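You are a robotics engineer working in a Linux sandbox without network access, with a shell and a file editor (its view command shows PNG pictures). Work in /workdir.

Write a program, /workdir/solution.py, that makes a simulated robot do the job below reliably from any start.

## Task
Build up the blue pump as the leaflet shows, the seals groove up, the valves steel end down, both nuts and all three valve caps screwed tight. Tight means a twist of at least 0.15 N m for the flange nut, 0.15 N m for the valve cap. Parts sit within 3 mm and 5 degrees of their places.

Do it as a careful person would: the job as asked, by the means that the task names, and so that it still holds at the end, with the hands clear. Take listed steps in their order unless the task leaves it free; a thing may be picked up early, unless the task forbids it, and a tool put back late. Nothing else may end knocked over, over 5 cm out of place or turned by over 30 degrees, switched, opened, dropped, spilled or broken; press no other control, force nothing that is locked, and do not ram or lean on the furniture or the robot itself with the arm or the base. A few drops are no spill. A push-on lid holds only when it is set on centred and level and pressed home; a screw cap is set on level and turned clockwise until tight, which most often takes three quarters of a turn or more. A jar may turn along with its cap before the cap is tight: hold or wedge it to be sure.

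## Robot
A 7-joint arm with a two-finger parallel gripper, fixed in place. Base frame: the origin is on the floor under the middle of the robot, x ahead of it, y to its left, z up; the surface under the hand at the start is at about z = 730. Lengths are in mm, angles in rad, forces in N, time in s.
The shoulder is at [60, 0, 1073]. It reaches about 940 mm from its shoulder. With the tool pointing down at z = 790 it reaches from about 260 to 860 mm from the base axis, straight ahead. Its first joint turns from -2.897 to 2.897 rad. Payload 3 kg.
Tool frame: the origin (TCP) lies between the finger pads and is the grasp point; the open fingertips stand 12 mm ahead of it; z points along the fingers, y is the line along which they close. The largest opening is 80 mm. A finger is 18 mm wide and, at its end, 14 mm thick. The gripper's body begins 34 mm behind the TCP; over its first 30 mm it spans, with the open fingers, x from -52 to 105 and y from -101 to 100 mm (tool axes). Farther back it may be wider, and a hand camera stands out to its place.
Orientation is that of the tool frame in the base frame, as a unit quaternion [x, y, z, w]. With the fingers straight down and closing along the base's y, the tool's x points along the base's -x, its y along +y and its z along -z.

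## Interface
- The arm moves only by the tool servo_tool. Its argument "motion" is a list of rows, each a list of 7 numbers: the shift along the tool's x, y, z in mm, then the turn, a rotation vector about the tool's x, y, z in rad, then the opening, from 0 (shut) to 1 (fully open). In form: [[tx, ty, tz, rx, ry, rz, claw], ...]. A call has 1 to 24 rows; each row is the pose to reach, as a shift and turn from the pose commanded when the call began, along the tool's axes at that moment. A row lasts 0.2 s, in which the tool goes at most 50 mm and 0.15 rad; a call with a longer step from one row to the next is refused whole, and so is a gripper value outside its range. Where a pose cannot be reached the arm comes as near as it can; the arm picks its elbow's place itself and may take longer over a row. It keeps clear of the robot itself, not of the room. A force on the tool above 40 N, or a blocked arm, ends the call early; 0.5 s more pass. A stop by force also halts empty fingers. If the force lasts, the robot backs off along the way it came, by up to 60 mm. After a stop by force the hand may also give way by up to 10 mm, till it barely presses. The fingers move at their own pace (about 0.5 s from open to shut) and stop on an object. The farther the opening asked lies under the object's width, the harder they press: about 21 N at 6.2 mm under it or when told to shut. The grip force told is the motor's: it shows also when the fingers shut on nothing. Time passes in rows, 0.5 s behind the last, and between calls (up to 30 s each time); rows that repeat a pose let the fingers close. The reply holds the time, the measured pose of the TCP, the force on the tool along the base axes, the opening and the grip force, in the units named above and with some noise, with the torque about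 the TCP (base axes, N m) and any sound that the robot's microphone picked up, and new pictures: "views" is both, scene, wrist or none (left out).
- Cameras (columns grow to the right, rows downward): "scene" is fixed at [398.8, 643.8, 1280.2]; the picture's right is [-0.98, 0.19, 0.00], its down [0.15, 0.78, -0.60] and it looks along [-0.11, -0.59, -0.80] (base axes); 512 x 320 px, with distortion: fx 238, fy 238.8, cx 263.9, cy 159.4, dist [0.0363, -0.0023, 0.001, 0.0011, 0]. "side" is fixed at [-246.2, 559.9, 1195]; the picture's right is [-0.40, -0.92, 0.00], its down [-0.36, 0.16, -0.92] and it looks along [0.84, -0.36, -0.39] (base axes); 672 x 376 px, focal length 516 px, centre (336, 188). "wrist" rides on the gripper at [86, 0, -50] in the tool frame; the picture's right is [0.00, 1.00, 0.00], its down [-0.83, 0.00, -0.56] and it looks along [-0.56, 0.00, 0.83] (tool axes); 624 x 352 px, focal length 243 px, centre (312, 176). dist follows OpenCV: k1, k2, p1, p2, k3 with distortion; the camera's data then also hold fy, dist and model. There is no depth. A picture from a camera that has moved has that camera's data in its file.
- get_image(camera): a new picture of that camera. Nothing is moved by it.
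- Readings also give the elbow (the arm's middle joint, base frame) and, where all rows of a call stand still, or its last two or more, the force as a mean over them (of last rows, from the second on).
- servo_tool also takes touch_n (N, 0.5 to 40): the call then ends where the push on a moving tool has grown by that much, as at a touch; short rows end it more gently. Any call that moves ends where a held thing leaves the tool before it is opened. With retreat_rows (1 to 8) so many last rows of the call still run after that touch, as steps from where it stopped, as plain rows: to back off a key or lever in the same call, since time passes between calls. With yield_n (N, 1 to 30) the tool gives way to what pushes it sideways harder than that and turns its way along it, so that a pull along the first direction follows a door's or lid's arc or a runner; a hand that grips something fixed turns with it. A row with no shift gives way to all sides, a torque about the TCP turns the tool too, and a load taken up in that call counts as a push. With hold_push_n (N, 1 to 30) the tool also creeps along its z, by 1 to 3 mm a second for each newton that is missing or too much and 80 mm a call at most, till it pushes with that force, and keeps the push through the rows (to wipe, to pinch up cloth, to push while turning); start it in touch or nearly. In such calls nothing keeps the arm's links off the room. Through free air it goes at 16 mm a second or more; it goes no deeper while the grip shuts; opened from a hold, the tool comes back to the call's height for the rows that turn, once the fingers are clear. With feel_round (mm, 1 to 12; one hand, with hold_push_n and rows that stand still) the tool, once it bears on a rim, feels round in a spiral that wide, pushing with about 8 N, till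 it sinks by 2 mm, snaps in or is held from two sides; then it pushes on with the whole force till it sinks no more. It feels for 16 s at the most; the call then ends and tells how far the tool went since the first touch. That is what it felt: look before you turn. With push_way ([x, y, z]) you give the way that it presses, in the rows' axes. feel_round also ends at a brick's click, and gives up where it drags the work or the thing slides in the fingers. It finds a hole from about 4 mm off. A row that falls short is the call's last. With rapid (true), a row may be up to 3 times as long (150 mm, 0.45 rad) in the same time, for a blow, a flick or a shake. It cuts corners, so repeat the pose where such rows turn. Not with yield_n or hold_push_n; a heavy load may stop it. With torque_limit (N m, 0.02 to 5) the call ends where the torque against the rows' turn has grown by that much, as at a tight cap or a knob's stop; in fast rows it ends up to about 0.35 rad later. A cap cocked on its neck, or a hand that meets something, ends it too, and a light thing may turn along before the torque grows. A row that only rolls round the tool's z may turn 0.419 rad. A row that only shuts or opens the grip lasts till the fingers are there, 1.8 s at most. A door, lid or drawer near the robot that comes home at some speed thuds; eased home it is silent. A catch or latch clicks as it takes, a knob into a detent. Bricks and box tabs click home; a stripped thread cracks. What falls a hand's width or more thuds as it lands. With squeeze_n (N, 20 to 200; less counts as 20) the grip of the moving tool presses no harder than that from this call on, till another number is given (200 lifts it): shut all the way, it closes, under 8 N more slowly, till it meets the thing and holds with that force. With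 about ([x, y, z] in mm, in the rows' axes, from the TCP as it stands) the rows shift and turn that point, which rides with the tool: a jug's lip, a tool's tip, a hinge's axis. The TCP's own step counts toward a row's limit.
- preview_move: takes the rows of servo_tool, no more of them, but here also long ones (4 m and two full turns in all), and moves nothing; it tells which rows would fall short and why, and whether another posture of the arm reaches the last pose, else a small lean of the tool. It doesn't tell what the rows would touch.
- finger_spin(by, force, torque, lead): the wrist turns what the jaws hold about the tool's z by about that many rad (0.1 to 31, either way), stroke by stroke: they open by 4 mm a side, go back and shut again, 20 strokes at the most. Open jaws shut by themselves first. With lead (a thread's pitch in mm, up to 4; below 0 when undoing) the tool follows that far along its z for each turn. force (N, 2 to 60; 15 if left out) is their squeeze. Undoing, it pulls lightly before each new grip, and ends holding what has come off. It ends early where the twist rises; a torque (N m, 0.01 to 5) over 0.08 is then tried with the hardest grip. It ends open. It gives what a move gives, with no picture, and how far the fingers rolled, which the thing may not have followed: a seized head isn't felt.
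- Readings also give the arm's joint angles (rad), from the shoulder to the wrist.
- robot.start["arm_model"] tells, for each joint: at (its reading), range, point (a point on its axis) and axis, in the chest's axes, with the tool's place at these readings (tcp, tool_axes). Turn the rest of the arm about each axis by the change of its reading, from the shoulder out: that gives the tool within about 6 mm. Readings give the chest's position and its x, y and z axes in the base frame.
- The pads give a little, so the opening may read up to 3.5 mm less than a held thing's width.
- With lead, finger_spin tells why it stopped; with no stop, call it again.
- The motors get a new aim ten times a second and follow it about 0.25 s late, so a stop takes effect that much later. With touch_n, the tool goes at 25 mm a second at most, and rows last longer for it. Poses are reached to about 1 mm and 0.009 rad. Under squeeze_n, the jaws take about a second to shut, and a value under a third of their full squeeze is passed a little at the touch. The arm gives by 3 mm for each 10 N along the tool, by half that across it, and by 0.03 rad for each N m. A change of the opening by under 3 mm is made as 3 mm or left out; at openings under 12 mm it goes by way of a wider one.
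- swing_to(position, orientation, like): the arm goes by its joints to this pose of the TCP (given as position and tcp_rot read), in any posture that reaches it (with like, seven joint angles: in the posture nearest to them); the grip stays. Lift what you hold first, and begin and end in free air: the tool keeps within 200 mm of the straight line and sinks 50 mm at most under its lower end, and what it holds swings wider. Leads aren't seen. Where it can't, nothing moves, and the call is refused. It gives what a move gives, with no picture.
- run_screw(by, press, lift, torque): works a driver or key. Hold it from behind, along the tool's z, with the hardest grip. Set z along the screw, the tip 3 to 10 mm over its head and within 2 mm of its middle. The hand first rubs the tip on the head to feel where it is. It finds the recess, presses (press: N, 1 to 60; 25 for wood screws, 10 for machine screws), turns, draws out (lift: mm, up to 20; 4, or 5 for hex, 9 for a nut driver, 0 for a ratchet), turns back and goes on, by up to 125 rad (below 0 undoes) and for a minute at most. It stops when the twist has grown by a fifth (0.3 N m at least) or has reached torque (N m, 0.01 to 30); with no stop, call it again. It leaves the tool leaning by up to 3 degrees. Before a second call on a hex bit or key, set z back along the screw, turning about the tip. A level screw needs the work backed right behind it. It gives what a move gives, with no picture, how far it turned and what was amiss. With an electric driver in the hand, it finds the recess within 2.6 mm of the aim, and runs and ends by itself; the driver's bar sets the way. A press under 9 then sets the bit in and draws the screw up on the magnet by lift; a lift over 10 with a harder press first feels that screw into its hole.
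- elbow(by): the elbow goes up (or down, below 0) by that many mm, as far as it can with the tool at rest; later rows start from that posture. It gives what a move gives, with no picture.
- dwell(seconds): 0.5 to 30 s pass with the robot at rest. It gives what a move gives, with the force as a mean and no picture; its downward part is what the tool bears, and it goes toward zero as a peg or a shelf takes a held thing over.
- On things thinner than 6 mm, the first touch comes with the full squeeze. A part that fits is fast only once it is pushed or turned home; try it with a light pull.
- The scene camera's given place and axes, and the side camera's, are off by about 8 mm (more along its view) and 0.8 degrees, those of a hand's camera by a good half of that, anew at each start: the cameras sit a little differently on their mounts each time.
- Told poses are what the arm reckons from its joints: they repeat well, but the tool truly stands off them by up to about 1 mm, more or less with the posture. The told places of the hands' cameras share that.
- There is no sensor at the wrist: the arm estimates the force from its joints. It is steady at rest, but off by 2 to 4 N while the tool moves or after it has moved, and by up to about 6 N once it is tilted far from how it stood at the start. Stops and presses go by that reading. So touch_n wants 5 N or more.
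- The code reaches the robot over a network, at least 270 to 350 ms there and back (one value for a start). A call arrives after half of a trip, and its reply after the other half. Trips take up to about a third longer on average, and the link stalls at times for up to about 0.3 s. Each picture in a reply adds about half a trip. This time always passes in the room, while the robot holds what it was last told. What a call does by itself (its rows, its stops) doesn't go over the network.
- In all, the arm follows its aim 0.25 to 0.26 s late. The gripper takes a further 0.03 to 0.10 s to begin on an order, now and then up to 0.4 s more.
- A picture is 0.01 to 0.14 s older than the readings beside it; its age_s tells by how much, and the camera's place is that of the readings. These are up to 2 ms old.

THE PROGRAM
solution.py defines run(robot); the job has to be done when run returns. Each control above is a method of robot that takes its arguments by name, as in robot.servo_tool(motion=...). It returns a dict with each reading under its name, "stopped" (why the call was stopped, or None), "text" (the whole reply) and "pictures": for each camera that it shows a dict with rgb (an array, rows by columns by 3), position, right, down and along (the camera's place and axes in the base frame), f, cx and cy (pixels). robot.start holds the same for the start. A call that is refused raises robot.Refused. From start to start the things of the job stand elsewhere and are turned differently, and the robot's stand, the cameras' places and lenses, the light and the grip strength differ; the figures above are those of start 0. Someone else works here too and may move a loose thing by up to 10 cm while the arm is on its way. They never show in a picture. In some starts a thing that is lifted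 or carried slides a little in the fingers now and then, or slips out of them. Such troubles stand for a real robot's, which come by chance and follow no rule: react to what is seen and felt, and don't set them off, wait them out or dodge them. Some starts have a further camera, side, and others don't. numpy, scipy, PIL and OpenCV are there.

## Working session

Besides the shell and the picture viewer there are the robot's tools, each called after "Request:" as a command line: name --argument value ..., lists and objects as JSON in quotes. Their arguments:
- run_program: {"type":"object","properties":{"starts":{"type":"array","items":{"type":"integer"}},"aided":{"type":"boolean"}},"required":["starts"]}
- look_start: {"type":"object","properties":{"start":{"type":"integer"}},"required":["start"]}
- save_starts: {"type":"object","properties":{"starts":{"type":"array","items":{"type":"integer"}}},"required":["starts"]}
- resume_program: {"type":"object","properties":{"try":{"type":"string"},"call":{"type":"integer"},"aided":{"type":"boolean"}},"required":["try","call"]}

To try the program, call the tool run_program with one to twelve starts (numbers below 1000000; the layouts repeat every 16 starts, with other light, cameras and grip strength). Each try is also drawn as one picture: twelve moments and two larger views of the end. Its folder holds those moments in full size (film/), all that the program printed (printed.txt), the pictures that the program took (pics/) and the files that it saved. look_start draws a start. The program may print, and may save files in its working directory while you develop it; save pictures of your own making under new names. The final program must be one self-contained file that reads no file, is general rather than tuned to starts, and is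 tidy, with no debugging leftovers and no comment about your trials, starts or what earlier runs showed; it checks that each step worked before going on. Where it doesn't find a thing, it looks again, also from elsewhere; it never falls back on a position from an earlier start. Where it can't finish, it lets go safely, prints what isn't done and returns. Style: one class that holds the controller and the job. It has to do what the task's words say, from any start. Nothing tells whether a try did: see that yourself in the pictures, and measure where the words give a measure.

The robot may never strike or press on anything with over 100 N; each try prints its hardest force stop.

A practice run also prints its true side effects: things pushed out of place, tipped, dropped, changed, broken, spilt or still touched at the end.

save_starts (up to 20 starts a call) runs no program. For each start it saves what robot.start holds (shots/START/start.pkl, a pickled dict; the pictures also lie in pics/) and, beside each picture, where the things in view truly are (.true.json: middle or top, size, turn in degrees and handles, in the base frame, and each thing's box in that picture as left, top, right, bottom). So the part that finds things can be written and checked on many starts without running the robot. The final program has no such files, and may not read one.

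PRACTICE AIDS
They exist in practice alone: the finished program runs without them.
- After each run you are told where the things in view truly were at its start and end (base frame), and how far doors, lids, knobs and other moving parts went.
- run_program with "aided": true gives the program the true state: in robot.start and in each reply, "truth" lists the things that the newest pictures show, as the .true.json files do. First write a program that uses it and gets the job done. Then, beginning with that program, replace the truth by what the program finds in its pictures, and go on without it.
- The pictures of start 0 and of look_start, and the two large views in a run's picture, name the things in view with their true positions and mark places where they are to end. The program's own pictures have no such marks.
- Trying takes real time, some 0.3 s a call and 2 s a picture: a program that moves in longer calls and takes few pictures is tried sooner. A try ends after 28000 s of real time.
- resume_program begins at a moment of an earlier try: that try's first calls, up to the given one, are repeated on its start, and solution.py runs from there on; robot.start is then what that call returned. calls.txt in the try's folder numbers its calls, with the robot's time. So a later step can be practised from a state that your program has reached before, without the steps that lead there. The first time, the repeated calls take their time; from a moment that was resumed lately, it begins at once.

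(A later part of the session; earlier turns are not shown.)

```bash
cd /workdir && cat src/a_head.py src/b_arm.py
```

```text
"""Builds up the blue triplex pump: dowels, retainers, seals, head, nuts, valves and caps."""
import contextlib
import math
from types import SimpleNamespace

import cv2
import numpy as np
from scipy import ndimage
from scipy.spatial.transform import Rotation

# Lengths in mm, angles in rad. Heights are in the base frame.
BENCH = 730.0
PLATE = BENCH + 64               # the pump's face, which carries the plungers and the studs
PLUNGER_TOP = PLATE + 28
STUD_TOP = PLATE + 63
HEAD_HEIGHT = 49.0
HEAD_TOP = PLATE + HEAD_HEIGHT
VALVE_FOOT = 5.5                 # how high the valve's steel end reaches
PLUNGERS = (-50.0, 0.0, 50.0)    # places along the pump, from its middle
STUDS = (-92.0, 92.0)
TRAVEL = STUD_TOP + 48           # the TCP's height on the way, clear of the studs
FINGERTIP = 12.0                 # how far the fingertips stand ahead of the TCP
SHOULDER = np.array([60.0, 0.0, 1073.0])
REACH = (220, 703)               # between which distances from the shoulder the wrist moves freely
UP = np.array([0.0, 0.0, 1.0])
LEVEL = np.zeros(3)
MOUNT_SLACK = np.array([8, 8, 12, 0.015, 0.015, 0.015, 0.004])    # how far the hand camera's data may be off


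def kind_of_part(name, rings, bore, flats, grip, looks):
    """`rings` gives radius and height from the foot to the top. `grip` gives the TCP's height above the foot and
    the opening that the jaws read when they hold it. `looks` gives, against the mat, the ranges of the lightness
    and the warmth of its rim and of the lightness of its middle."""
    kind = SimpleNamespace(name=name, rings=rings, radius=rings[0][0], height=rings[-1][1], bore=bore, flats=flats,
                           grip_height=grip[0], grip_width=grip[1], looks=np.array(looks), big=name == 'head', tilt=0.0)
    kind.upright, kind.middle = kind, kind.height / 2
    return kind


DOWEL = kind_of_part('dowel', ((7.5, 0), (7.5, 12)), 5.3, 0, (14, 14), ((-0.7, 0.4), (-0.1, 0.4), (-3, -0.5)))
RETAINER = kind_of_part('retainer', ((16, 0), (16, 10)), 9.3, 0, (14, 31), ((-0.3, 2), (0.2, 2), (-3, -0.2)))
SEAL = kind_of_part('seal', ((14, 0), (14, 8)), 9.25, 0, (13.5, 26), ((-3, -0.7), (-0.1, 0.4), (-3, -0.2)))
NUT = kind_of_part('nut', ((12, 0), (12, 2.5), (9, 14)), 5, 17, (17, 16.2), ((-0.2, 0.7), (-0.1, 0.2), (-3, -0.5)))
VALVE = kind_of_part('valve', ((8, 0), (7.9, 24)), 0, 0, (27, 14.6), ((0.55, 2), (0.15, 0.55), (0.5, 2)))
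CAP = kind_of_part('cap', ((13, 0), (13, 19)), 0, 24, (20, 23.2), ((-0.3, 2), (0.6, 2), (-0.3, 2)))
HEAD = kind_of_part('head', ((27, 0), (27, HEAD_HEIGHT)), 0, 0, (41, 47.2), ())
LYING_HEAD = kind_of_part('head', HEAD.rings, 0, 0, (45, 49.3), ())
FLIPPED_HEAD = kind_of_part('head', HEAD.rings, 0, 0, (41, 39.2), ())
JET = kind_of_part('stray jet', ((7, 0), (9, 7), (9, 13), (6, 20)), 0, 0, (0, 0), ((-0.3, 2), (0.6, 2), (-0.5, 2)))
UNKNOWN = kind_of_part('unknown thing', ((17, 0), (17, 26)), 0, 0, (0, 0), ())


def middle_height(kind, tilt):
    """How high the middle of a part is when it touches the bench at this tilt."""
    return max(radius * math.sin(tilt) - (z - kind.height / 2) * math.cos(tilt) for radius, z in kind.rings)


def fallen(upright, *states):
    """The ways in which a part may lie after a fall, each given as tilt and grip width. A quarter turn takes each
    to the one before, its `then`. The yaw of a fallen thing is where its top points. The jaws take it `shift` off
    its middle, so that it hangs low after the turn and does not drop."""
    kinds = [upright]
    for degrees, width in states:
        tilt = math.radians(degrees)
        middle = middle_height(upright, tilt)
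        kinds.append(SimpleNamespace(
            name=upright.name, upright=upright, tilt=tilt, then=kinds[-1], middle=middle,
            radius=math.hypot(upright.radius, upright.height / 2 * math.sin(tilt)),
            height=middle + middle_height(upright, math.pi - tilt), flats=0, big=False, grip_height=16.3,
            grip_width=width, shift=3.5 * (degrees == 180)))
    return kinds[1:]


FALLEN = (*fallen(DOWEL, (90, 14)), *fallen(RETAINER, (90, 31)), *fallen(SEAL, (90, 26), (180, 26)),
          *fallen(NUT, (108, 20.5), (180, 20.5)), *fallen(VALVE, (90, 14.6), (180, 14.6)),
          *fallen(CAP, (90, 23.2), (180, 23.2)))
SMALL = (DOWEL, RETAINER, SEAL, NUT, VALVE, CAP)
TURNING = (0.9, -0.5)            # the pitches of the hand between which a fallen part is turned

# The drums of a part, each as radius, lower and upper end; and its bores at the foot and at the top.
SHAPES = {'dowel': ([(7.5, 0, 12)], (5.3, 5.3)),
          'retainer': ([(16, 0, 10)], (9.3, 9.3)),
          'seal': ([(14, 0, 8)], (9.25, 9.25)),
          'nut': ([(12, 0, 2.2), (8.5, 3, 13.5)], (5, 5)),
          'valve': ([(8, 0, VALVE_FOOT), (7.9, VALVE_FOOT, 24)], (3.8, 0)),
          'cap': ([(10, 0, 4.5), (13, 4.5, 7), (12, 7, 18.5)], (8.3, 0))}

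# What tells the ends of a part apart: the tone (lightness or warmth) that is higher on one ring than on another,
# by how much at least, and the two rings, each as radius and height.
MARKS = {'seal': (0, 0.2, (10, 8), (11.5, 8)), 'valve': (2, 0.0, (7.9, 21.5), (8, 2.7))}


def leaflet_step(kind, places, rim, release, seat, probe=0.0, push=8):
    """The part's foot meets `rim` where it is off its place, is let go at `release` and ends at `seat`.
    The fingertips, `probe` apart, then press on its top with the force `push`."""
    return SimpleNamespace(kind=kind, places=places, rim=rim, release=release, seat=seat, probe=probe, push=push)


STEPS = (leaflet_step(DOWEL, STUDS, STUD_TOP, PLATE + 22, PLATE, 12),
         leaflet_step(RETAINER, PLUNGERS, PLUNGER_TOP, PLATE + 10, PLATE, 20.5),
         leaflet_step(SEAL, PLUNGERS, PLUNGER_TOP, PLATE + 13, PLATE + RETAINER.height, 20.5, 13),
         leaflet_step(HEAD, (0.0,), STUD_TOP, PLATE, PLATE, 28, 15),
         leaflet_step(NUT, STUDS, STUD_TOP, STUD_TOP - 9, HEAD_TOP, 12),
         leaflet_step(VALVE, PLUNGERS, HEAD_TOP - 7, HEAD_TOP - 13, HEAD_TOP - 16),
         leaflet_step(CAP, PLUNGERS, HEAD_TOP + 8, HEAD_TOP - 4, HEAD_TOP - 4.5))
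TIPPING = 0.75                   # the roll at which the head nearly balances on the rim of its foot
THREAD_PITCH = 1.5
FLAT = math.pi / 3               # from one flat of a hexagon to the next
TIGHT = (0.3, 0.18)              # the twist that is asked for, and the least that will do, in N m
SEATED = 2.2                     # how high a part that is home may feel
SEARCH = ((0, 0), (1.3, 0), (-1.3, 0), (2.6, 0), (-2.6, 0), (0, 1), (0, -1), (3.9, 0), (-3.9, 0))    # tool x, y


def turn(vector):
    return Rotation.from_rotvec(vector).as_matrix()


def heading(angle):
    return np.array([math.cos(angle), math.sin(angle), 0.0])


def bearing(position):
    """The direction in which the arm points to reach a place."""
    return math.atan2(position[1] - SHOULDER[1], position[0] - SHOULDER[0])


def wrap(angle):
    return (angle + math.pi) % (2 * math.pi) - math.pi


def at_height(position, z):
    return np.array([position[0], position[1], z], float)


def ramp(value, low, high):
    return np.clip((value - low) / (high - low), 0, 1)


def blur(image, sigma):
    """A wide Gaussian blur, worked out at a quarter of the size."""
    small = cv2.resize(image, None, fx=0.25, fy=0.25, interpolation=cv2.INTER_AREA)
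    return cv2.resize(cv2.GaussianBlur(small, (0, 0), sigma / 4), image.shape[1::-1])


def disc(radius):
    size = 2 * round(radius) + 1
    return cv2.getStructuringElement(cv2.MORPH_ELLIPSE, (size, size))


def box(half_x, half_y, low, high):
    return np.array([(x, y, z) for x in (-half_x, half_x) for y in (-half_y, half_y) for z in (low, high)], float)


def post(y, radius, low, high):
    return np.vstack([arc((0, y, z), radius, 10)[:, :3] for z in (low, high)])


def tool_axes(yaw, lean=LEVEL):
    """Fingers down and the hand camera looking toward `yaw`; `lean` rolls and pitches the hand from there."""
    return turn(yaw * UP) @ turn(lean) @ np.diag([-1.0, 1.0, -1.0])


def pitched(angle):
    """The lean that lifts the hand camera and tips its view down, toward the vertical."""
    return np.array([0.0, angle, 0.0])


def stretch(position, axes):
    """The distance from the shoulder to the wrist at this pose; 719 with the arm straight."""
    last_joint = position - 207 * axes[:, 2] - SHOULDER
    axial = last_joint @ axes[:, 2]
    return math.hypot(math.sqrt(last_joint @ last_joint - axial ** 2) - 88, axial)


def wrist_overbend(position, axes):
    """By how much a hand that leans away from the robot takes the wrist past straight, where it may flip over."""
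    straight = max(0, math.dist(position[:2], SHOULDER[:2]) - 360) / 800
    return max(0, axes[:, 2] @ heading(bearing(position)) - straight)


def wrist_points(position, axes):
    """Points on the underside of the wrist and the forearm at this pose."""
    last_joint = position - 207 * axes[:, 2]
    aside = np.cross(axes[:, 2], SHOULDER - last_joint)
    aside /= np.linalg.norm(aside)
    wrist = last_joint + 88 * np.cross(aside, axes[:, 2])
    inward = (SHOULDER - wrist) / np.linalg.norm(SHOULDER - wrist)
    a, b = np.meshgrid(np.arange(-120, 121, 12), np.arange(-36, 160, 12))
    return wrist + a.reshape(-1, 1) * aside + b.reshape(-1, 1) * inward - 58 * UP


def sheet(xs, ys, zs, spacing=6):
    """Points that fill these three spans."""
    spans = [np.linspace(*span, 1 + math.ceil((span[1] - span[0]) / spacing)) for span in (xs, ys, zs)]
    return np.stack(np.meshgrid(*spans), -1).reshape(-1, 3)


def hand_points(opening):
    """Points on the fingers, the gripper's body, its camera and the wrist, in the tool frame."""
    finger = np.vstack([sheet((-9, 9), (opening / 2, opening / 2 + thick), (z, z), 5)
                        for thick, z in ((14, 12), (18, 2), (22, -8), (26, -18))])
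    return np.vstack([
        finger, finger * [1, -1, 1], sheet((-22, 22), (-102, 102), (-34, -34)),
        sheet((-32, 32), (-60, 60), (-45, -45), 8), sheet((-26, 26), (-102, 102), (-115, -55), 30),
        sheet((-52, -30), (-15, 15), (-43, -43)), sheet((76, 110), (-15, 15), (-45, -45)),
        sheet((-52, 110), (-15, 15), (-84, -72), 15), *[arc((0, 0, z), 50, 16)[:, :3] for z in (-120, -170, -220)]])


def segment(a, b, count):
    """Points and tangents along a straight edge."""
    a, b = np.array(a, float), np.array(b, float)
    along = (np.arange(count)[:, None] + 0.5) / count
    return np.hstack([a + (b - a) * along, np.tile((b - a) / np.linalg.norm(b - a), (count, 1))])


def arc(centre, radius, count, middle=0.0, sweep=2 * math.pi):
    """Points and tangents along a level arc."""
    a = middle + sweep * ((np.arange(count) + 0.5) / count - 0.5)
    x, y, zero = np.cos(a), np.sin(a), np.zeros(count)
    return np.hstack([np.array(centre) + radius * np.stack([x, y, zero], 1), np.stack([-y, x, zero], 1)])


def flanks(centre, radius, low, high, count, eye):
    """The two outline edges of an upright cylinder, as seen from `eye`."""
    toward = eye[:2] - centre
    facing = math.atan2(toward[1], toward[0])
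    aside = math.acos(min(1.0, radius / np.linalg.norm(toward)))
    feet = [centre + radius * heading(facing + side)[:2] for side in (-aside, aside)]
    return np.vstack([segment((*foot, low), (*foot, high), count) for foot in feet])


def slab(half_x, half_y, low, high, eye, spacing=5.0):
    """The outline of a flat box: its lower edges on the sides that face `eye`, else its upper ones."""
    corners = [(half_x, -half_y), (half_x, half_y), (-half_x, half_y), (-half_x, -half_y)]
    facing = [eye[0] > half_x, eye[1] > half_y, eye[0] < -half_x, eye[1] < -half_y]
    edges = []
    for a, b, near in zip(corners, corners[1:] + corners[:1], facing):
        z = low if near else high
        edges.append(segment((*a, z), (*b, z), int(math.dist(a, b) / spacing)))
    return np.vstack(edges)


def unhidden(edges, eye, half_x, half_y, z):
    """Drops the edge points that a level rectangle at height z hides from `eye`."""
    share = (z - edges[:, 2]) / (eye[2] - edges[:, 2])
    crossing = edges[:, :2] + share[:, None] * (eye[:2] - edges[:, :2])
    return edges[(share <= 0) | (abs(crossing[:, 0]) > half_x) | (abs(crossing[:, 1]) > half_y)]


def pump_edges(eye):
    """Edges of the bare pump; x across it, y along it, z above the bench."""
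    base = unhidden(unhidden(slab(52, 112, 2, 6.7, eye), eye, 27, 109, 58), eye, 39, 88, 37)
    plungers = [arc((0, y, 90.6), 9, 24) for y in PLUNGERS]
    studs = [flanks(np.array([0, y]), 4.8, 71, 121, 10, eye) for y in STUDS]
    return np.vstack([base, slab(24.15, 106.1, 51.6, 63.9, eye), *plungers, *studs])


def head_edges(eye, bores=(12, 5.4)):
    """Edges on top of the head, in the same axes."""
    bosses = [arc((0, y, HEAD_HEIGHT), radius, 24) for y in PLUNGERS for radius in (20, bores[0])]
    ears = [arc((0, y, HEAD_HEIGHT), radius, 16) for y in STUDS for radius in (12.5, bores[1])]
    return np.vstack(bosses + ears)


def flipped_edges(eye):
    """Edges of the head upside down."""
    return head_edges(eye, (17, 8.4)) - [0, 0, 0.9, 0, 0, 0]


def lying_edges(eye):
    """Edges of the head on its side, its top toward x."""
    rims = [arc((0, y, z), radius, 9, math.pi, 2.2) for z in (0, HEAD_HEIGHT)
            for places, radius in ((PLUNGERS, 20), (STUDS, 12.5)) for y in places]
    webs = [segment((x, side * y, 2), (x, side * y, 30), 5) for side in (-1, 1)
            for x, y in ((-9, 17.9), (-9, 32.1), (-9, 67.9), (-9, 83.3), (0, 104.5))]
    tube = [segment((-20, -60, z), (-20, 60, z), 24) for z in (33, 43)]
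    edges, tipped = np.vstack(rims + webs + tube), turn([0, math.radians(85), 0])
    return np.hstack([(edges[:, :3] - HEAD_HEIGHT / 2 * UP) @ tipped.T + 23 * UP, edges[:, 3:] @ tipped.T])


def upright_pattern(across, along):
    """Weights that answer to the pale rings on top of the head."""
    boss, ear = [np.min([np.hypot(across, along - at) for at in places], 0) for places in (PLUNGERS, STUDS)]
    rings, holes, around = [zone / zone.sum() for zone in (
        (abs(boss - 16) < 4) | (abs(ear - 9) < 3.5), ear < 4.5,
        (abs(boss - 30) < 5) & (abs(across) > 25) | (abs(ear - 19) < 5) & (abs(along) > 78))]
    return rings - 0.3 * holes - 0.7 * around


def flipped_pattern(across, along):
    """Weights that answer to the thin rings of the head's foot."""
    boss, ear = [np.min([np.hypot(across, along - at) for at in places], 0) for places in (PLUNGERS, STUDS)]
    rings, beside = [zone / zone.sum() for zone in (
        (abs(boss - 18.2) < 1.8) | (abs(ear - 10.2) < 2),
        (abs(abs(boss - 18.2) - 4.5) < 1.5) & (abs(across) > 8) | (ear < 6.5))]
    return rings - beside


def lying_pattern(across, along):
    """Weights that answer to the outline of the head on its side."""
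    body, sides, ends = [zone / zone.sum() for zone in (
        (abs(across) < 22) & (abs(along) < 102), (abs(abs(across) - 33) < 6) & (abs(along) < 102),
        (abs(across) < 22) & (abs(abs(along) - 112) < 6))]
    return body - 0.5 * sides - 0.3 * ends


def hexagon(flats, z, start=0.0):
    corners = [at_height(flats / math.sqrt(3) * heading(start + k * FLAT), z) for k in range(7)]
    return np.vstack([segment(a, b, 7)[1:-1] for a, b in zip(corners, corners[1:])])


def part_edges(kind, eye):
    """Edges of an upright small part, from the middle of its foot."""
    top, facing = kind.rings[-1][0], math.atan2(eye[1], eye[0])
    edges = [hexagon(kind.flats, kind.height - 1.2) if kind.flats else arc((0, 0, kind.height - 0.6), top, 28)]
    if kind is not CAP:
        edges.append(arc((0, 0, VALVE_FOOT if kind is VALVE else 0.7), kind.radius, 14, facing, 2.8))
    if kind.bore:
        edges.append(arc((0, 0, kind.height - 0.4), kind.bore, 20))
    if not kind.flats and np.hypot(*eye[:2]) > 0.3 * eye[2]:
        edges.append(flanks(np.zeros(2), kind.radius, kind.height / 4, kind.height - 1, 3, eye))
    return np.vstack(edges)


def drum_edges(kind, eye):
    """All edges of a small part, in its own frame; a hexagon lies on a flat."""
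    part = kind.upright
    drums, bores = SHAPES[part.name]
    edges = [arc((0, 0, z), bore, 16) for bore, z in zip(bores, (0, part.height)) if bore]
    for radius, low, high in drums:
        if 2 * radius != part.flats:
            edges.append(arc((0, 0, low), radius, 24))
            if high - low > 5:
                edges += [arc((0, 0, high), radius, 24),
                          flanks(np.zeros(2), radius, low, high, round((high - low) / 2), eye)]
        elif not kind.tilt:
            edges.append(hexagon(part.flats, high))
        elif kind.tilt < math.pi:
            corners = [part.flats / math.sqrt(3) * heading((k + 0.5) * FLAT) for k in range(6)]
            edges += [hexagon(part.flats, high, FLAT / 2), *[segment(c + low * UP, c + high * UP, 4) for c in corners]]
    return np.vstack(edges)


def fallen_edges(kind, eye, edges=None):
    """The edges that `eye` sees of a small part as it lies, from the spot under its middle, its top toward x.
    `edges`, in the part's own frame, narrows the choice."""
    axes = turn([0, kind.tilt, 0])
    foot = kind.middle * UP - kind.upright.height / 2 * axes[:, 2]
    eye = (eye - foot) @ axes
    edges = drum_edges(kind, eye) if edges is None else edges
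    way = eye - edges[:, None, :3]
    rays = edges[:, None, :3] + np.arange(1, 30)[:, None] * way / np.linalg.norm(way, axis=2, keepdims=True)
    out, up = np.hypot(rays[..., 0], rays[..., 1]), rays[..., 2]
    hidden = [(out < radius - 0.3) & (up > low) & (up < high) for radius, low, high in SHAPES[kind.name][0]]
    edges = edges[~np.any(hidden, (0, 2))]
    return np.hstack([foot + edges[:, :3] @ axes.T, edges[:, 3:] @ axes.T])


def pump_solids():
    """Convex bodies that make up the bare pump."""
    return [box(52, 112, 0, 7), box(40, 92, 0, 48), box(25, 107, 0, 64), box(12, 122, 0, 45),
            *[post(y, 9.5, 64, 92) for y in PLUNGERS], *[post(y, 5.5, 64, 127) for y in STUDS]]


def head_solids(foot):
    return [box(25, 77, foot, foot + HEAD_HEIGHT), *[post(y, 13.5, foot, foot + HEAD_HEIGHT) for y in STUDS],
            box(9, 92, foot, foot + HEAD_HEIGHT)]


def solids_of(kind):
    """Convex bodies that make up a loose thing."""
    if kind.big:
        return head_solids(0) if kind is HEAD else [box(26, 106, 0, HEAD_HEIGHT)]
    return [post(0, kind.radius + 1, 0, kind.height)]
class PumpBuilder:
    """Moves the arm, reads the pictures and does the job."""

    def __init__(self, robot):
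        self.robot = robot
        self.note(robot.start)
        self.opening = self.width
        self.mount = np.zeros(7)     # the hand camera's error: shift, turn, focal length
        self.pump = None             # middle of the pump's foot
        self.back = None             # direction from the bench's front to its back
        self.mat = None              # colour of the mat
        self.bench = None            # grid over the bench, for the three maps that follow
        self.tape = None             # where the yellow lines run
        self.bare = None             # where nothing big stands on the mat
        self.fixed = None            # how tall the big things are
        self.things = []             # the loose things on the bench
        self.surveys = 0
        self.passed_over = []        # places at which a thing was taken for no part, once for each time
        self.failed = []             # grips that did not work
        self.to_do = [(step, along) for step in STEPS for along in step.places]
        self.held = None
        self.head_on = False

    # ------------------------------------------------------------------ arm

    def note(self, reply):
        """Keeps the readings of a reply. Yaw is unwrapped to the range that the last joint allows."""
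        self.stopped = reply.get('stopped') or ('out of reach' if 'out of reach' in reply.get('text', '') else '')
        self.position = np.array(reply['position'], float)
        self.axes = Rotation.from_quat(reply['tcp_rot']).as_matrix()
        self.width = reply['gripper_width']
        self.squeeze = reply['grasp_force']
        self.joints = reply['joint angles']
        pointing = self.axes[:, 2]
        tip = np.cross(-UP, pointing)
        tip *= math.acos(np.clip(-pointing[2], -1, 1)) / max(np.linalg.norm(tip), 1e-9)
        looking = -(turn(-tip) @ self.axes)[:, 0]
        self.yaw = self.unwrap(math.atan2(looking[1], looking[0]), self.position)
        self.lean = tip @ turn(self.yaw * UP)
        return reply

    @staticmethod
    def unwrap(yaw, position):
        middle = bearing(position) + 0.79
        return middle + wrap(yaw - middle)

    def rows(self, poses, origin):
        """Poses in the base frame as rows of a call that begins at the pose `origin`."""
        position, axes = origin
        return [[*map(float, axes.T @ (p - position)), *map(float, Rotation.from_matrix(axes.T @ r).as_rotvec()),
                 float(np.clip(self.opening / 80, 0, 1))] for p, r in poses]

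    def follow(self, poses, **options):
        """Runs through the poses. Tells whether it got to the last one without a stop."""
        origin = self.position, self.axes
        for first in range(0, len(poses), 20):
            chunk = poses[first:first + 20]
            self.note(self.robot.servo_tool(motion=self.rows(chunk, origin), views='none', **options))
            if self.stopped:
                return False
            origin = chunk[-1]
        return True

    @staticmethod
    def line(start, end, step):
        """Poses between two stations, each given as position, yaw and lean. The lean does not swing round with the
        yaw, since that may flip the wrist over."""
        (p0, yaw0, lean0), (p1, yaw1, lean1) = start, end
        tip0, tip1 = turn(yaw0 * UP) @ lean0, turn(yaw1 * UP) @ lean1
        swing = abs(yaw1 - yaw0) + np.linalg.norm(tip1 - tip0)
        count = max(1, math.ceil(np.linalg.norm(p1 - p0) / step), math.ceil(swing / 0.135))
        return [(p0 + (p1 - p0) * t, turn(tip0 + (tip1 - tip0) * t) @ tool_axes(yaw0 + (yaw1 - yaw0) * t))
                for t in np.arange(1, count + 1) / count]

    def go(self, position, yaw, lean=LEVEL, step=45.0, **options):
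        """A straight move. It carries on where the robot stops it for a grip that has gone slack, or for a
        posture out of which the arm is still working its way."""
        end = np.array(position, float), self.unwrap(yaw, position), lean
        for _ in range(12):
            before = self.position
            self.follow(self.line((self.position, self.yaw, self.lean), end, step), **options)
            working_free = 'reach' in self.stopped and math.dist(before, self.position) > 4
            if not (working_free or 'left the tool' in self.stopped):
                break
        return not self.stopped

    def to_height(self, z, step, **options):
        return self.go(at_height(self.position, z), self.yaw, self.lean, step, **options)

    def lower(self, z, push=7):
        """Goes down to this height, or onto what is in the way. A touch counts once it repeats."""
        for _ in range(6):
            before = self.position[2]
            self.to_height(z, 2, touch_n=push)
            DBG('   lower', self.position[2] - z, bool(self.stopped), _L.calls[-1][2]['wrist_force'])
            if not z + 1 < self.position[2] < before - 1:
                return

    def settle(self, position, yaw, lean=LEVEL, tolerance=0.45):
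        """Works off the small error that a move leaves."""
        axes = tool_axes(yaw, lean)
        for _ in range(5):
            off = position - self.position
            twist = Rotation.from_matrix(axes @ self.axes.T).as_rotvec()
            if np.linalg.norm(off[:2]) < tolerance and abs(off[2]) < 0.8 and np.linalg.norm(twist) < 0.009:
                return
            gain = min(0.7, 30 / np.linalg.norm(off), 0.1 / max(np.linalg.norm(twist), 1e-9))
            self.follow([(self.position + gain * off, turn(gain * twist) @ self.axes)])

    def stay(self, rows):
        self.follow([(self.position, self.axes)] * rows)

    def jaws(self, opening):
        self.opening = opening
        self.stay(3)
```

```bash
cd /workdir && cat src/e_plan.py src/f_job.py
```

```text
    # ------------------------------------------------------------- planning

    def height_map(self, without=()):
        """How tall everything on the bench is."""
        bodies = [(solid, self.pump, self.back) for solid in self.built_solids()]
        for thing in self.things:
            if not any(thing is other for other in without):
                bodies += [(solid, thing.place, thing.yaw) for solid in solids_of(thing.kind)]
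        heights = np.zeros_like(self.fixed)
        for solid, place, yaw in sorted(bodies, key=lambda body: body[0][:, 2].max()):
            cells = np.stack(self.cell_of(self.bench, place + solid @ turn(yaw * UP).T)[::-1], 1)
            cv2.fillConvexPoly(heights, cv2.convexHull(np.int32(np.round(cells))), solid[:, 2].max())
        return np.maximum(heights, self.fixed)

    def grown(self, heights, margin):
        wider = cv2.dilate(heights, disc(margin / self.bench.cell))
        return wider + (wider > 0) * min(0.7 * margin, 6)

    def headroom(self, heights, position, axes, points):
        """How far the hand, given as points, could sink from this pose till it touches something."""
        points = np.vstack([position + points @ axes.T, wrist_points(position, axes)])
        cells = np.clip(np.round(self.cell_of(self.bench, points)).astype(int).T, 0, np.array(heights.shape) - 1)
        return np.min(points[:, 2] - BENCH - heights[tuple(cells.T)])

    def choose(self, poses, opening, without=()):
        """The best of these poses, each given as position, yaw, lean and cost; its `worth` grows with the room
        round the hand. None if all of them hit something."""
        heights, points = self.height_map(without), hand_points(opening)
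        rooms = [(worth, self.grown(heights, margin))
                 for margin, worth in ((2, 0), (4, 6), (6, 8.5), (8, 10), (12, 11.5), (18, 12))]
        best = None
        for position, yaw, lean, cost in sorted(poses, key=lambda pose: pose[3]):
            if best and 12 - cost < best.merit:
                break
            axes, twist = tool_axes(yaw, lean), abs(self.unwrap(yaw, position) - bearing(position) - 0.79)
            reaches = [stretch(at_height(position, z), axes) for z in (position[2], TRAVEL - 20)]
            strain, cramp = max(0, reaches[0] - REACH[1]), max(0, REACH[0] - min(reaches))
            past_straight = wrist_overbend(position, axes)
            if twist > 2.62 or strain > 10 or past_straight > 0.21:
                continue
            cost += 20 * past_straight
            cost += 8 * sum(math.dist(position, grip.position) < 12 and abs(wrap(yaw - grip.yaw)) < 0.3
                            and math.dist(lean, grip.lean) < 0.15 for grip in self.failed)
            for worth, room in rooms:
                if self.headroom(room, position, axes, points) <= 0:
                    break
                merit = worth - cost - 0.5 * twist - 4 * max(0, twist - 2) - 0.7 * strain - 0.3 * cramp
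                if best is None or merit > best.merit:
                    best = SimpleNamespace(position=position, yaw=yaw, lean=lean, opening=opening, merit=merit,
                                           worth=worth)
        return best

    def plan_grip(self, thing, without=()):
        """How to take a thing: with the hand upright if there is room and reach for that, else leaning."""
        kind = thing.kind
        opening = kind.grip_width + 13
        if kind.big:
            poses = [(thing.place + (kind.grip_height + higher) * UP, thing.yaw + side, np.array([roll, 0, 0]),
                      0.4 * higher + 25 * abs(roll) + 2 * math.ceil(abs(roll) / 0.2))
                     for side in (-math.pi / 2, math.pi / 2) for higher in ((0, 3, 6) if kind is HEAD else [0])
                     for roll in (0, -0.09, 0.09, -0.17, 0.17, -0.26, 0.26)]
            return self.choose(poses, opening, [thing, *without])
        if kind.tilt:
            ways = np.radians(np.arange(0, 360, 15)) if kind.tilt == math.pi else [thing.yaw]
            poses = [(thing.place + kind.grip_height * UP + kind.shift * heading(way), way + math.pi * (pitch < 0),
                      pitched(pitch), 0) for way in ways for pitch in TURNING]
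            poses += [(thing.place + kind.grip_height * UP, way + side, pitched(pitch), 9 + abs(pitch))
                      for way in ways for side in (0, math.pi) for pitch in (-0.2, 0, 0.2, 0.4, 0.6)]
            return self.choose(poses, opening + 4, [thing, *without])
        opening += 3 * bool(kind.flats)
        points, poses = hand_points(opening), []
        for roll in 0.08 * np.arange(-3, 4):
            for pitch in 0.1 * np.arange(-4, 8):
                lean = np.array([roll, pitch, 0])
                lowest = max(kind.grip_height, 1.5 - (points @ tool_axes(0, lean)[2]).min())
                for height in (lowest, lowest + 3):
                    overlap = kind.height - height + FINGERTIP * math.cos(pitch) - abs(roll) * kind.grip_width / 2
                    cost = 4 * lean.any() + 6 * abs(pitch) + 25 * abs(roll) + (height - lowest) + max(0, 5 - overlap)
                    if overlap > 2.5:
                        poses += [(thing.place + height * UP, thing.yaw + turned, lean,
                                   cost + 2 * abs(wrap(6 * turned)) * bool(kind.flats))
                                  for turned in np.radians(np.arange(0, 360, 5))]
        return self.choose(poses, opening, [thing, *without])

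    @staticmethod
    def serves(grip, kind):
        """Whether this grip does for fitting an upright part, or for turning a fallen one."""
        return grip.lean[1] in TURNING if kind.tilt else not grip.lean.any()

    def hindered(self, thing):
        """How many of the parts that are due before this thing could not be taken with it on the bench."""
        due = [step.kind for step, _ in self.to_do]
        due = due[:next((k for k, kind in enumerate(due) if kind is thing.kind), 0)]
        parts = [part for part in self.things if any(part.kind is kind for kind in due)
                 and math.dist(part.place, thing.place) < thing.kind.radius + (190 if thing.kind.big else 110)]
        self.things.append(thing)
        grips = [(self.plan_grip(part), part.kind is due[0]) for part in parts]
        self.things.pop()
        return sum(1 + 2 * urgent for grip, urgent in grips if not (grip and grip.worth))

    def ways_down(self, held, kind, place):
        """Ways to put the held thing down at this place, each as the count of its flaws, the hand's pose, and the
        thing as it is then. For a thing on its side the yaw decides how it can be taken again."""
        yaws = (-math.pi / 2, math.pi / 2) if held.kind.big else np.radians(np.arange(0, 360, 10))
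        ways = []
        for choice in yaws[::3, None] if 0 < kind.tilt < math.pi else [yaws]:
            pose = self.choose([(place + held.height * UP, self.back + yaw, held.grip.lean, 0) for yaw in choice],
                               held.grip.opening)
            thing = pose and SimpleNamespace(kind=kind, place=place, yaw=pose.yaw + held.turned)
            grip = pose and self.plan_grip(thing)
            if grip:
                flaws = 2 * (not self.serves(grip, kind)) + (min(pose.worth, grip.worth) < 6) + (pose.merit < 0)
                ways.append((flaws, pose, thing))
        return ways

    def free_spot(self, held, kind):
        """Where to stand the held thing so that the upright hand can take it: the hand's pose, and the thing there."""
        free = np.uint8(self.height_map() == 0) & self.bare
        room = np.minimum(cv2.distanceTransform(free, cv2.DIST_L2, 5) * self.bench.cell, 70)
        if held.kind.big:
            room = cv2.erode(room, np.ones((1, round(170 / self.bench.cell))))
        across, along = np.meshgrid(*[(np.arange(size) - size // 2) * self.bench.cell for size in self.bench.shape],
                                    indexing='ij')
        merit = np.where((abs(across + 60) < 145) & (abs(along) < 230) & (room > held.kind.radius + 4),
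                         room + 20 - 0.03 * np.hypot(across + 100, along), 0)
        spots = []
        while merit.max() > 0 and len(spots) < 14 and all(flaws for flaws, _, _ in spots):
            cell = np.unravel_index(merit.argmax(), merit.shape)
            merit[np.hypot(across - across[cell], along - along[cell]) < 30] = 0
            place = at_height(self.place_of(self.bench, *cell), BENCH)
            ways = self.ways_down(held, kind, place) if math.dist(place[:2], SHOULDER[:2]) > 335 else []
            if ways:
                flaws, pose, thing = min(ways, key=lambda way: (way[0], -way[1].merit))
                spots.append((flaws + self.hindered(thing), pose, thing))
        if not spots:
            raise RuntimeError(f'there is no room to put the {held.kind.name} down')
        DBG('spots', [int(s[0]) for s in spots])
        return min(spots, key=lambda spot: spot[0])[1:]

    def tipping_pose(self, held):
        """A pose of the hand, leaning away from the robot or sideways, in which the head that it holds lying stands
        on the rim of its foot. None if there is no room."""
        free = cv2.erode(np.uint8(self.height_map() == 0) & self.bare, disc(3))
        footprint = np.array([(x, y, 0) for x in range(-45, 46, 10) for y in range(-105, 106, 10)])
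        lean = np.array([math.copysign(TIPPING, math.sin(held.turned)), 0, 0])
        from_rim = turn([0, -TIPPING, 0]) @ [HEAD_HEIGHT / 2, 0, held.height - 2]
        poses = []
        for across in range(-200, -40, 8):
            for along in range(-200, 201, 16):
                rim = self.on_bench(across, along, BENCH)
                for top in self.back + np.radians(np.arange(60, 301, 15)):
                    cells = np.round(self.cell_of(self.bench, rim + footprint @ turn(top * UP).T)).astype(int)
                    if math.cos(top - bearing(rim)) < 0.3 and free[tuple(cells)].all():
                        poses.append((rim + turn(top * UP) @ from_rim, top - held.turned, lean,
                                      0.01 * math.hypot(across + 130, along)))
        return self.choose(poses, HEAD_HEIGHT + 3)

    def next_pick(self, kind):
        """The part of this kind that is easiest to take, or a thing that has to make room for one; and its grip."""
        parts = [thing for thing in self.things if thing.kind.name == kind.name]
        plans = [(grip.merit, part, grip) for part in parts for grip in [self.plan_grip(part)] if grip]
        if not any(grip.worth for _, _, grip in plans):
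            for part in parts:
                for other in self.things:
                    if other is not part and other.kind.grip_width and math.dist(other.place, part.place) < 170:
                        after, grip = self.plan_grip(part, [other]), self.plan_grip(other)
                        if after and grip:
                            plans.append((min(after.merit, grip.merit) - 3, other, grip))
        return max(plans, key=lambda plan: plan[0], default=(0, None, None))[1:]

    # ------------------------------------------------------------- handling

    def outline(self):
        """Points on the hand and on what it holds."""
        points = hand_points(max(self.opening, self.width))
        if not self.held:
            return points
        x, y = (107, 30) if self.held.kind.big else (18, 18)
        return np.vstack([points, sheet((-x, x), (-y, y), (-8, self.held.height), 18)])

    def stations(self, position, yaw, lean):
        """The way from above the hand to above a pose, at travelling height: straight, or by way of the pump
        where that is tight."""
        z = TRAVEL + 25 * bool(self.held and self.held.kind.big)
        start = at_height(self.position, max(z, self.position[2])), self.yaw, self.lean
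        end = at_height(position, max(z, position[2])), self.unwrap(yaw, position), lean
        room, points = self.grown(self.height_map(), 14), self.outline()
        if all(self.headroom(room, *pose, points) > 0 and stretch(*pose) > REACH[0]
               for pose in self.line(start, end, 20)):
            return start, end
        hub = self.on_bench(-50, 0, z + 10)
        turns = [(hub, bearing(hub) + np.clip(way - bearing(hub), -1.8, 3.3), LEVEL) for way in (start[1], end[1])]
        return start, *turns, end

    def rise_to(self, z):
        if self.position[2] < z - 3:
            self.to_height(z, 30)

    def cross(self, position, yaw, lean):
        """Moves to above a pose at travelling height. Tells whether it got there."""
        start, *others = self.stations(position, yaw, lean)
        self.rise_to(start[0][2])
        for station in others:
            self.go(*station)
        return not self.stopped

    def carry(self, position, yaw, lean):
        """Takes the held thing to above a pose, no higher than it takes to clear what stands on the way, or any
        loose thing that may have been put there. Tells whether it got there."""
        stations, points = self.stations(position, yaw, lean), self.outline()
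        poses = [(stations[0][0], self.axes)]
        for start, end in zip(stations, stations[1:]):
            poses += self.line(start, end, 30)
        tallest = max([UNKNOWN.height] + [thing.kind.height for thing in self.things])
        room, needs = np.maximum(self.grown(self.height_map(), 18), tallest), []
        for place, axes in poses:
            low = place - max(0, self.headroom(room, place, axes, points) - 8) * UP
            at_ease = stretch(low, axes) < REACH[1] and not wrist_overbend(low, axes)
            needs.append(low[2] if at_ease else place[2])
        needs[0], needs[-1] = max(needs[0], self.position[2]), max(needs[-1], position[2])
        rows_apart = abs(np.arange(len(poses))[:, None] - np.arange(len(poses)))
        heights = np.max(np.array(needs) - 25 * np.maximum(rows_apart - 1, 0), 1)
        DBG('   carry', len(_L.calls), len(stations), np.round(heights).astype(int))
        self.rise_to(heights[0])
        return self.follow([(at_height(place, z), axes) for (place, axes), z in zip(poses[1:], heights[1:])])

    def straighten(self):
        """Swings the arm back into its plain posture, high above the bench. The swing begins with the upper arm
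        upright, where it moves the hand least. If no swing is allowed, the work goes on in the posture as it is."""
        way = bearing(self.pump)
        orientation = Rotation.from_matrix(tool_axes(way + 0.79)).as_quat().tolist()
        DBG('straighten', len(_L.calls), np.array(self.joints))
        self.cross(at_height(SHOULDER + 515 * heading(way), 1000), way + 0.79, LEVEL)
        for out, z, shoulder in ((515, 950, 0.1), (440, 1000, -0.2), (540, 960, 0.15), (470, 950, -0.1)):
            with contextlib.suppress(self.robot.Refused):
                self.note(self.robot.swing_to(position=at_height(SHOULDER + out * heading(way), z).tolist(),
                                              orientation=orientation, like=[way, shoulder, 0, 2.3, 0, 0.8, -0.79]))
< truncated lines 239-355 >
..., 'yaw', grip.yaw, grip.lean, grip.worth)
        self.opening = grip.opening
        if self.travel(grip.position + 50 * UP, grip.yaw, grip.lean) and (kind.tilt or self.refind(thing)):
            self.settle(thing.place + rise + 50 * UP, grip.yaw, grip.lean)
            self.to_height(BENCH + kind.height + 22, 12, touch_n=10)
            for _ in range(2):
                if self.go(thing.place + rise, grip.yaw, grip.lean, 3, touch_n=8):
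                    break
            DBG('  down', self.position - thing.place - rise, self.stopped[:50])
            if self.position[2] < grip.position[2] + 2.5:
                self.settle(thing.place + rise, grip.yaw, grip.lean)
                if self.shut_on(kind):
                    DBG('  shut', self.position - thing.place - rise, self.width, self.squeeze, self.stopped[:50])
                    self.things = [other for other in self.things if other is not thing]
                    self.held = SimpleNamespace(kind=kind, height=self.position[2] - BENCH, grip=grip,
                                                turned=thing.yaw - self.yaw,
                                                offset=(thing.place - self.position) @ self.axes[:, 0])
                    DBG(INHAND(self, 'shut'))
                    self.to_height(self.position[2] + 15, 5)
                    return self.still_held()
                DBG('  MISSED', self.width, self.squeeze)
                self.jaws(grip.opening)
        self.failed.append(grip)
        if not kind.big:
            thing.kind = UNKNOWN
        return False

    def let_go(self):
        """Opens the jaws a little and draws them up, clear of the part."""
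        self.jaws(self.held.kind.grip_width + 13)
        self.held = None
        self.to_height(self.position[2] + 32, 6)

    def set_aside(self, becomes=None):
        """Stands the held thing on a free spot. Tells whether it stayed in the jaws till there."""
        for _ in range(4):
            pose, thing = self.free_spot(self.held, becomes or self.held.kind)
            DBG('aside', len(_L.calls), thing.place, pose.yaw, pose.worth)
            if self.travel(pose.position + 35 * UP, pose.yaw, pose.lean):
                break
            self.failed.append(pose)
        else:
            raise RuntimeError(f'no spot for the {self.held.kind.name} could be reached')
        self.settle(pose.position + 35 * UP, pose.yaw, pose.lean)
        DBG(INHAND(self, 'aside'))
        if not self.still_held():
            return False
        self.to_height(pose.position[2] + 8, 7, touch_n=10)
        self.lower(pose.position[2] - (0.5 if thing.kind is SEAL else 1.5))
        thing.place = at_height(self.position, BENCH)
        self.let_go()
        self.things.append(thing)
        return True

    def turn_over(self):
        """Pitches the hand the other way and puts the fallen part down, which settles a quarter turn further."""
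        held, angle = self.held, TURNING[0] - TURNING[1]
        kind, pitch = held.kind, sum(TURNING) - held.grip.lean[1]
        touching = (middle_height(kind.upright, kind.tilt - angle) + (held.height - kind.middle) * math.cos(angle)
                    + kind.shift * math.sin(angle))
        held.height, held.turned = max(touching, kind.grip_height) + 1.5, math.pi * (pitch > 0)
        held.grip = SimpleNamespace(**{**vars(held.grip), 'lean': pitched(pitch)})
        if self.set_aside(kind.then):
            self.things[-1].kind = UNKNOWN

    def draw_clear(self, head):
        """Draws the lying head a little away from the pump, with a fingertip behind its tube in each gap.
        Tells whether there was room for that."""
        away = head.yaw + math.pi * (heading(head.yaw) @ (head.place - self.pump) < 0)
        start = at_height(head.place + 15 * heading(head.yaw) - 16.5 * heading(away), BENCH + 51.5)
        pose = self.choose([(start + 8 * heading(away), away + math.pi, pitched(-pitch), 10 * pitch)
                            for pitch in (0, 0.15, 0.3)], 36, [head])
        DBG('draw', head.place, pose)
        if not pose or (self.pump - head.place) @ heading(self.back) > 130:
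            return False
        self.opening = pose.opening
        if not self.travel(start + 40 * UP, pose.yaw, pose.lean):
            return False
        self.settle(start + 40 * UP, pose.yaw, pose.lean)
        self.lower(start[2])
        self.go(self.position + 35 * heading(away), pose.yaw, pose.lean, 4, touch_n=20)
        return True

    def stand_up(self):
        """Rolls the head, held lying, onto the rim of its foot and pushes it on till it drops upright.
        Tells whether there was room for that."""
        pose = self.tipping_pose(self.held)
        DBG('tipping', len(_L.calls), pose)
        if not (pose and self.travel(pose.position + 20 * UP, pose.yaw, pose.lean)):
            return False
        self.settle(pose.position + 20 * UP, pose.yaw, pose.lean)
        DBG(INHAND(self, 'tipping'))
        if self.still_held():
            self.lower(pose.position[2] - 3, 6)
            self.jaws(pose.opening)
            self.go(self.position - 38 * heading(pose.yaw + self.held.turned) + 7 * UP, pose.yaw, 0.6 * pose.lean, 2)
        self.held = None
        return True

    def fetch(self, kind):
        """Gets a part of this kind into the upright hand."""
        looks = 0
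        for _ in range(24):
            thing, grip = self.next_pick(kind)
            lying = next((other for other in self.things if other.kind is LYING_HEAD), None)
            cramped = not (grip and grip.worth) or thing is lying and grip.lean.any() and looks < 3
            if not (lying and cramped and self.draw_clear(lying)) and thing and self.pick(thing, grip):
                if thing.kind is kind and self.serves(grip, kind):
                    return
                if thing.kind.tilt and self.serves(grip, thing.kind):
                    self.turn_over()
                elif not (thing.kind.big and thing.kind is not HEAD and self.stand_up()) and self.set_aside():
                    continue
            looks += 1
            if looks > 10:
                break
            self.survey()
        raise RuntimeError(f'no {kind.name} could be picked up')

    # ------------------------------------------------------------------ job

    def over(self, along, z):
        """The pose of the hand over a place on the pump."""
        return self.on_bench(0, along, z), self.back + math.pi / 2

    def aim(self, along, z, shift=(0, 0)):
        """Brings the held part over its place."""
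        position, yaw = self.over(along, z)
        self.settle(position + self.axes[:, :2] @ np.subtract(shift, (self.held.offset, 0)), yaw, tolerance=0.3)

    def slip_on(self, step, along):
        """Takes a seal over the rim in one short stroke, since the soft grip cannot feel its way."""
        z = step.rim + self.held.height + 1.2
        self.to_height(z + 1, 5)
        self.aim(along, z)
        self.to_height(self.position[2] - 5, 6)
        self.lower(step.release + self.held.height)

    def feel_in(self, step, along):
        """Lowers the held part into its place, trying a little to the side where it meets the rim.
        Tells whether it went in."""
        rim, release = step.rim + self.held.height, step.release + self.held.height
        self.to_height(rim + 5, 4, touch_n=8)
        for shift in SEARCH:
            self.aim(along, self.position[2], shift)
            self.lower(release)
            if self.position[2] < rim - 3.5:
                break
            DBG('  RIM', shift, self.position[2] - self.held.height)
            self.to_height(self.position[2] + 3.5, 3.5)
        else:
            return False
        if not step.kind.flats and self.position[2] > release + 4.5:
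            self.lower(release, 14)
        return self.position[2] < release + 8 and self.holds(step.kind)

    def spin(self, by, torque):
        """Turns the hexagon between the jaws, following its thread. Tells how far it sank."""
        reply = self.note(self.robot.finger_spin(by=float(by), force=40, torque=float(torque),
                                                 lead=math.copysign(THREAD_PITCH, by)))
        self.opening = self.width
        DBG('   spin', by, torque, self.position, reply.get('fingers rolled'), self.stopped[:70], self.width)
        return reply.get('fingers rolled', 0) * THREAD_PITCH / (2 * math.pi)

    def screw(self, step, along, foot):
        """Turns a nut or cap, whose foot is at this height, in strokes that stay across the pump, where the open
        fingers miss its neighbours. Tells whether it took the twist. Weak jaws slip round at the thread's end,
        so less is asked of them from there on."""
        across = self.over(along, 0)[1]
        DBG('  set', foot)
        for _ in range(36):
            if self.squeeze < 5:
                place = self.on_bench(0, along, max(foot, step.seat) + step.kind.grip_height)
                yaw = self.yaw + FLAT * math.floor((across - self.yaw) / FLAT + 1.25)
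                self.go(place, yaw, step=5)
                self.settle(place, yaw)
            foot -= self.spin(max(FLAT, self.yaw - across + FLAT), np.interp(step.seat - foot, (2, 5), TIGHT))
            if self.stopped:
                break
        tight = 'twist' in self.stopped
        DBG('  screwed', _, foot, tight, self.stopped[:60])
        self.jaws(step.kind.grip_width + 13)
        return tight

    def put_on(self, step, along):
        """Takes the held part to its place and leaves it there, unless it does not go in.
        Tells whether it was screwed tight."""
        held = self.held
        arrived = self.travel(*self.over(along, step.rim + held.height + 25))
        DBG(INHAND(self, 'hover', 1))
        if not (arrived and self.holds(held.kind)):
            return False
        if held.kind is SEAL:
            self.slip_on(step, along)
        elif not self.feel_in(step, along):
            self.to_height(step.rim + held.height + 25, 4)
            return False
        if not held.kind.flats:
            self.let_go()
            return False
        self.held = None
        if math.dist(self.position, self.over(along, self.position[2])[0]) > 1:
            self.jaws(held.kind.grip_width + 10)
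        return self.screw(step, along, self.position[2] - held.height)

    def seen_home(self, step, along):
        self.opening = step.kind.grip_width + 13
        self.go(*self.over(along, max(self.position[2], step.seat + 75)), step=15)
        strength = self.pin([self.snap()], step.kind, self.on_bench(0, along, step.seat), 1)[2]
        DBG('  seen', strength)
        return strength > 0.3

    def press(self, step, along, push):
        """Presses on the part with the fingertips. Tells how far its top stands above where it belongs;
        None if they meet nothing."""
        home = step.seat + step.kind.height + FINGERTIP
        lowest = max(home - 4.5, step.release + step.kind.grip_height - 1)
        self.to_height(max(self.position[2], step.rim + step.kind.height + FINGERTIP + 6), 8)
        self.opening = step.probe
        self.go(*self.over(along, self.position[2]))
        self.stay(2)
        self.settle(*self.over(along, self.position[2]))
        self.lower(lowest, push)
        proud = self.position[2] - home if self.position[2] > lowest + 1.3 else None
        DBG('  press', proud)
        self.to_height(self.position[2] + 10, 5)
        return proud

    def take_back(self, step, along, proud):
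        """Lifts a part off that stands on its place but is not home."""
        kind = step.kind
        self.jaws(kind.grip_width + 16)
        self.lower(step.seat + proud + kind.grip_height)
        height = self.position[2] - step.seat - proud
        if kind.flats:
            self.spin(-31, 3 * TIGHT[0])
        if self.shut_on(kind):
            self.held = SimpleNamespace(kind=kind, height=height, turned=math.pi / 2,
                                        grip=SimpleNamespace(lean=LEVEL, opening=kind.grip_width + 13))
            for _ in range(2):
                if self.to_height(step.rim + height + 25, 3, touch_n=25):
                    return
        self.held = None
        self.jaws(kind.grip_width + 13)

    def bring_home(self, step, along, tight):
        """Tells whether a part is home on this place. Presses or screws it on where it is not yet, and takes it
        back where that does not help."""
        kind = step.kind
        falls_home = kind is DOWEL or kind is RETAINER
        for attempt in range(3):
            if falls_home and self.seen_home(step, along):
                return True
            proud = self.press(step, along, step.push + 5 * bool(attempt))
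            if proud is None:
                return falls_home and self.seen_home(step, along)
            if proud < SEATED and (tight or not kind.flats):
                return True
            if kind.flats and attempt < 2:
                self.jaws(kind.grip_width + 13)
                tight = self.screw(step, along, step.seat + proud)
        self.take_back(step, along, proud)
        return False

    def install(self, step, along):
        """Fits one part; starts over with it where that goes wrong."""
        for _ in range(6):
            self.fetch(step.kind)
            tight = self.put_on(step, along)
            if not self.still_held() and self.bring_home(step, along, tight):
                return
            DBG('FAILED', step.kind.name, along, len(_L.calls))
            if not (self.held and self.set_aside()):
                self.survey()
        raise RuntimeError(f'a {step.kind.name} could not be fitted')

    def build(self):
        views = self.find_pump()[1:7]
        self.learn_mat(views)
        self.bench = self.grid(self.pump, 350, 440, 2.0)
        self.fixed = np.zeros(self.bench.shape, np.float32)
        self.survey(views)
        while self.to_do:
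            step, along = self.to_do[0]
            self.install(step, along)
            self.head_on |= step.kind is HEAD
            self.to_do.pop(0)
            DBG(FITTED(self, step.kind, along))

    def withdraw(self):
        """Puts down what the jaws still hold and takes the hand clear of the work."""
        if self.still_held():
            try:
                self.set_aside()
            except RuntimeError:
                self.travel(self.held.grip.position + 30 * UP, self.held.grip.yaw, self.held.grip.lean)
                self.lower(BENCH + self.held.height)
                self.let_go()
        self.to_height(max(self.position[2], TRAVEL + 60), 20)

    def run(self):
        try:
            self.build()
        except (RuntimeError, self.robot.Refused) as trouble:
            left = [f'{self.missing(step.kind)} x {step.kind.name}' for step in STEPS if self.missing(step.kind)]
            print(f'Stopped, since {trouble}. Not fitted: {", ".join(left)}.')
        self.withdraw()


def run(robot):
    PumpBuilder(robot).run()
```

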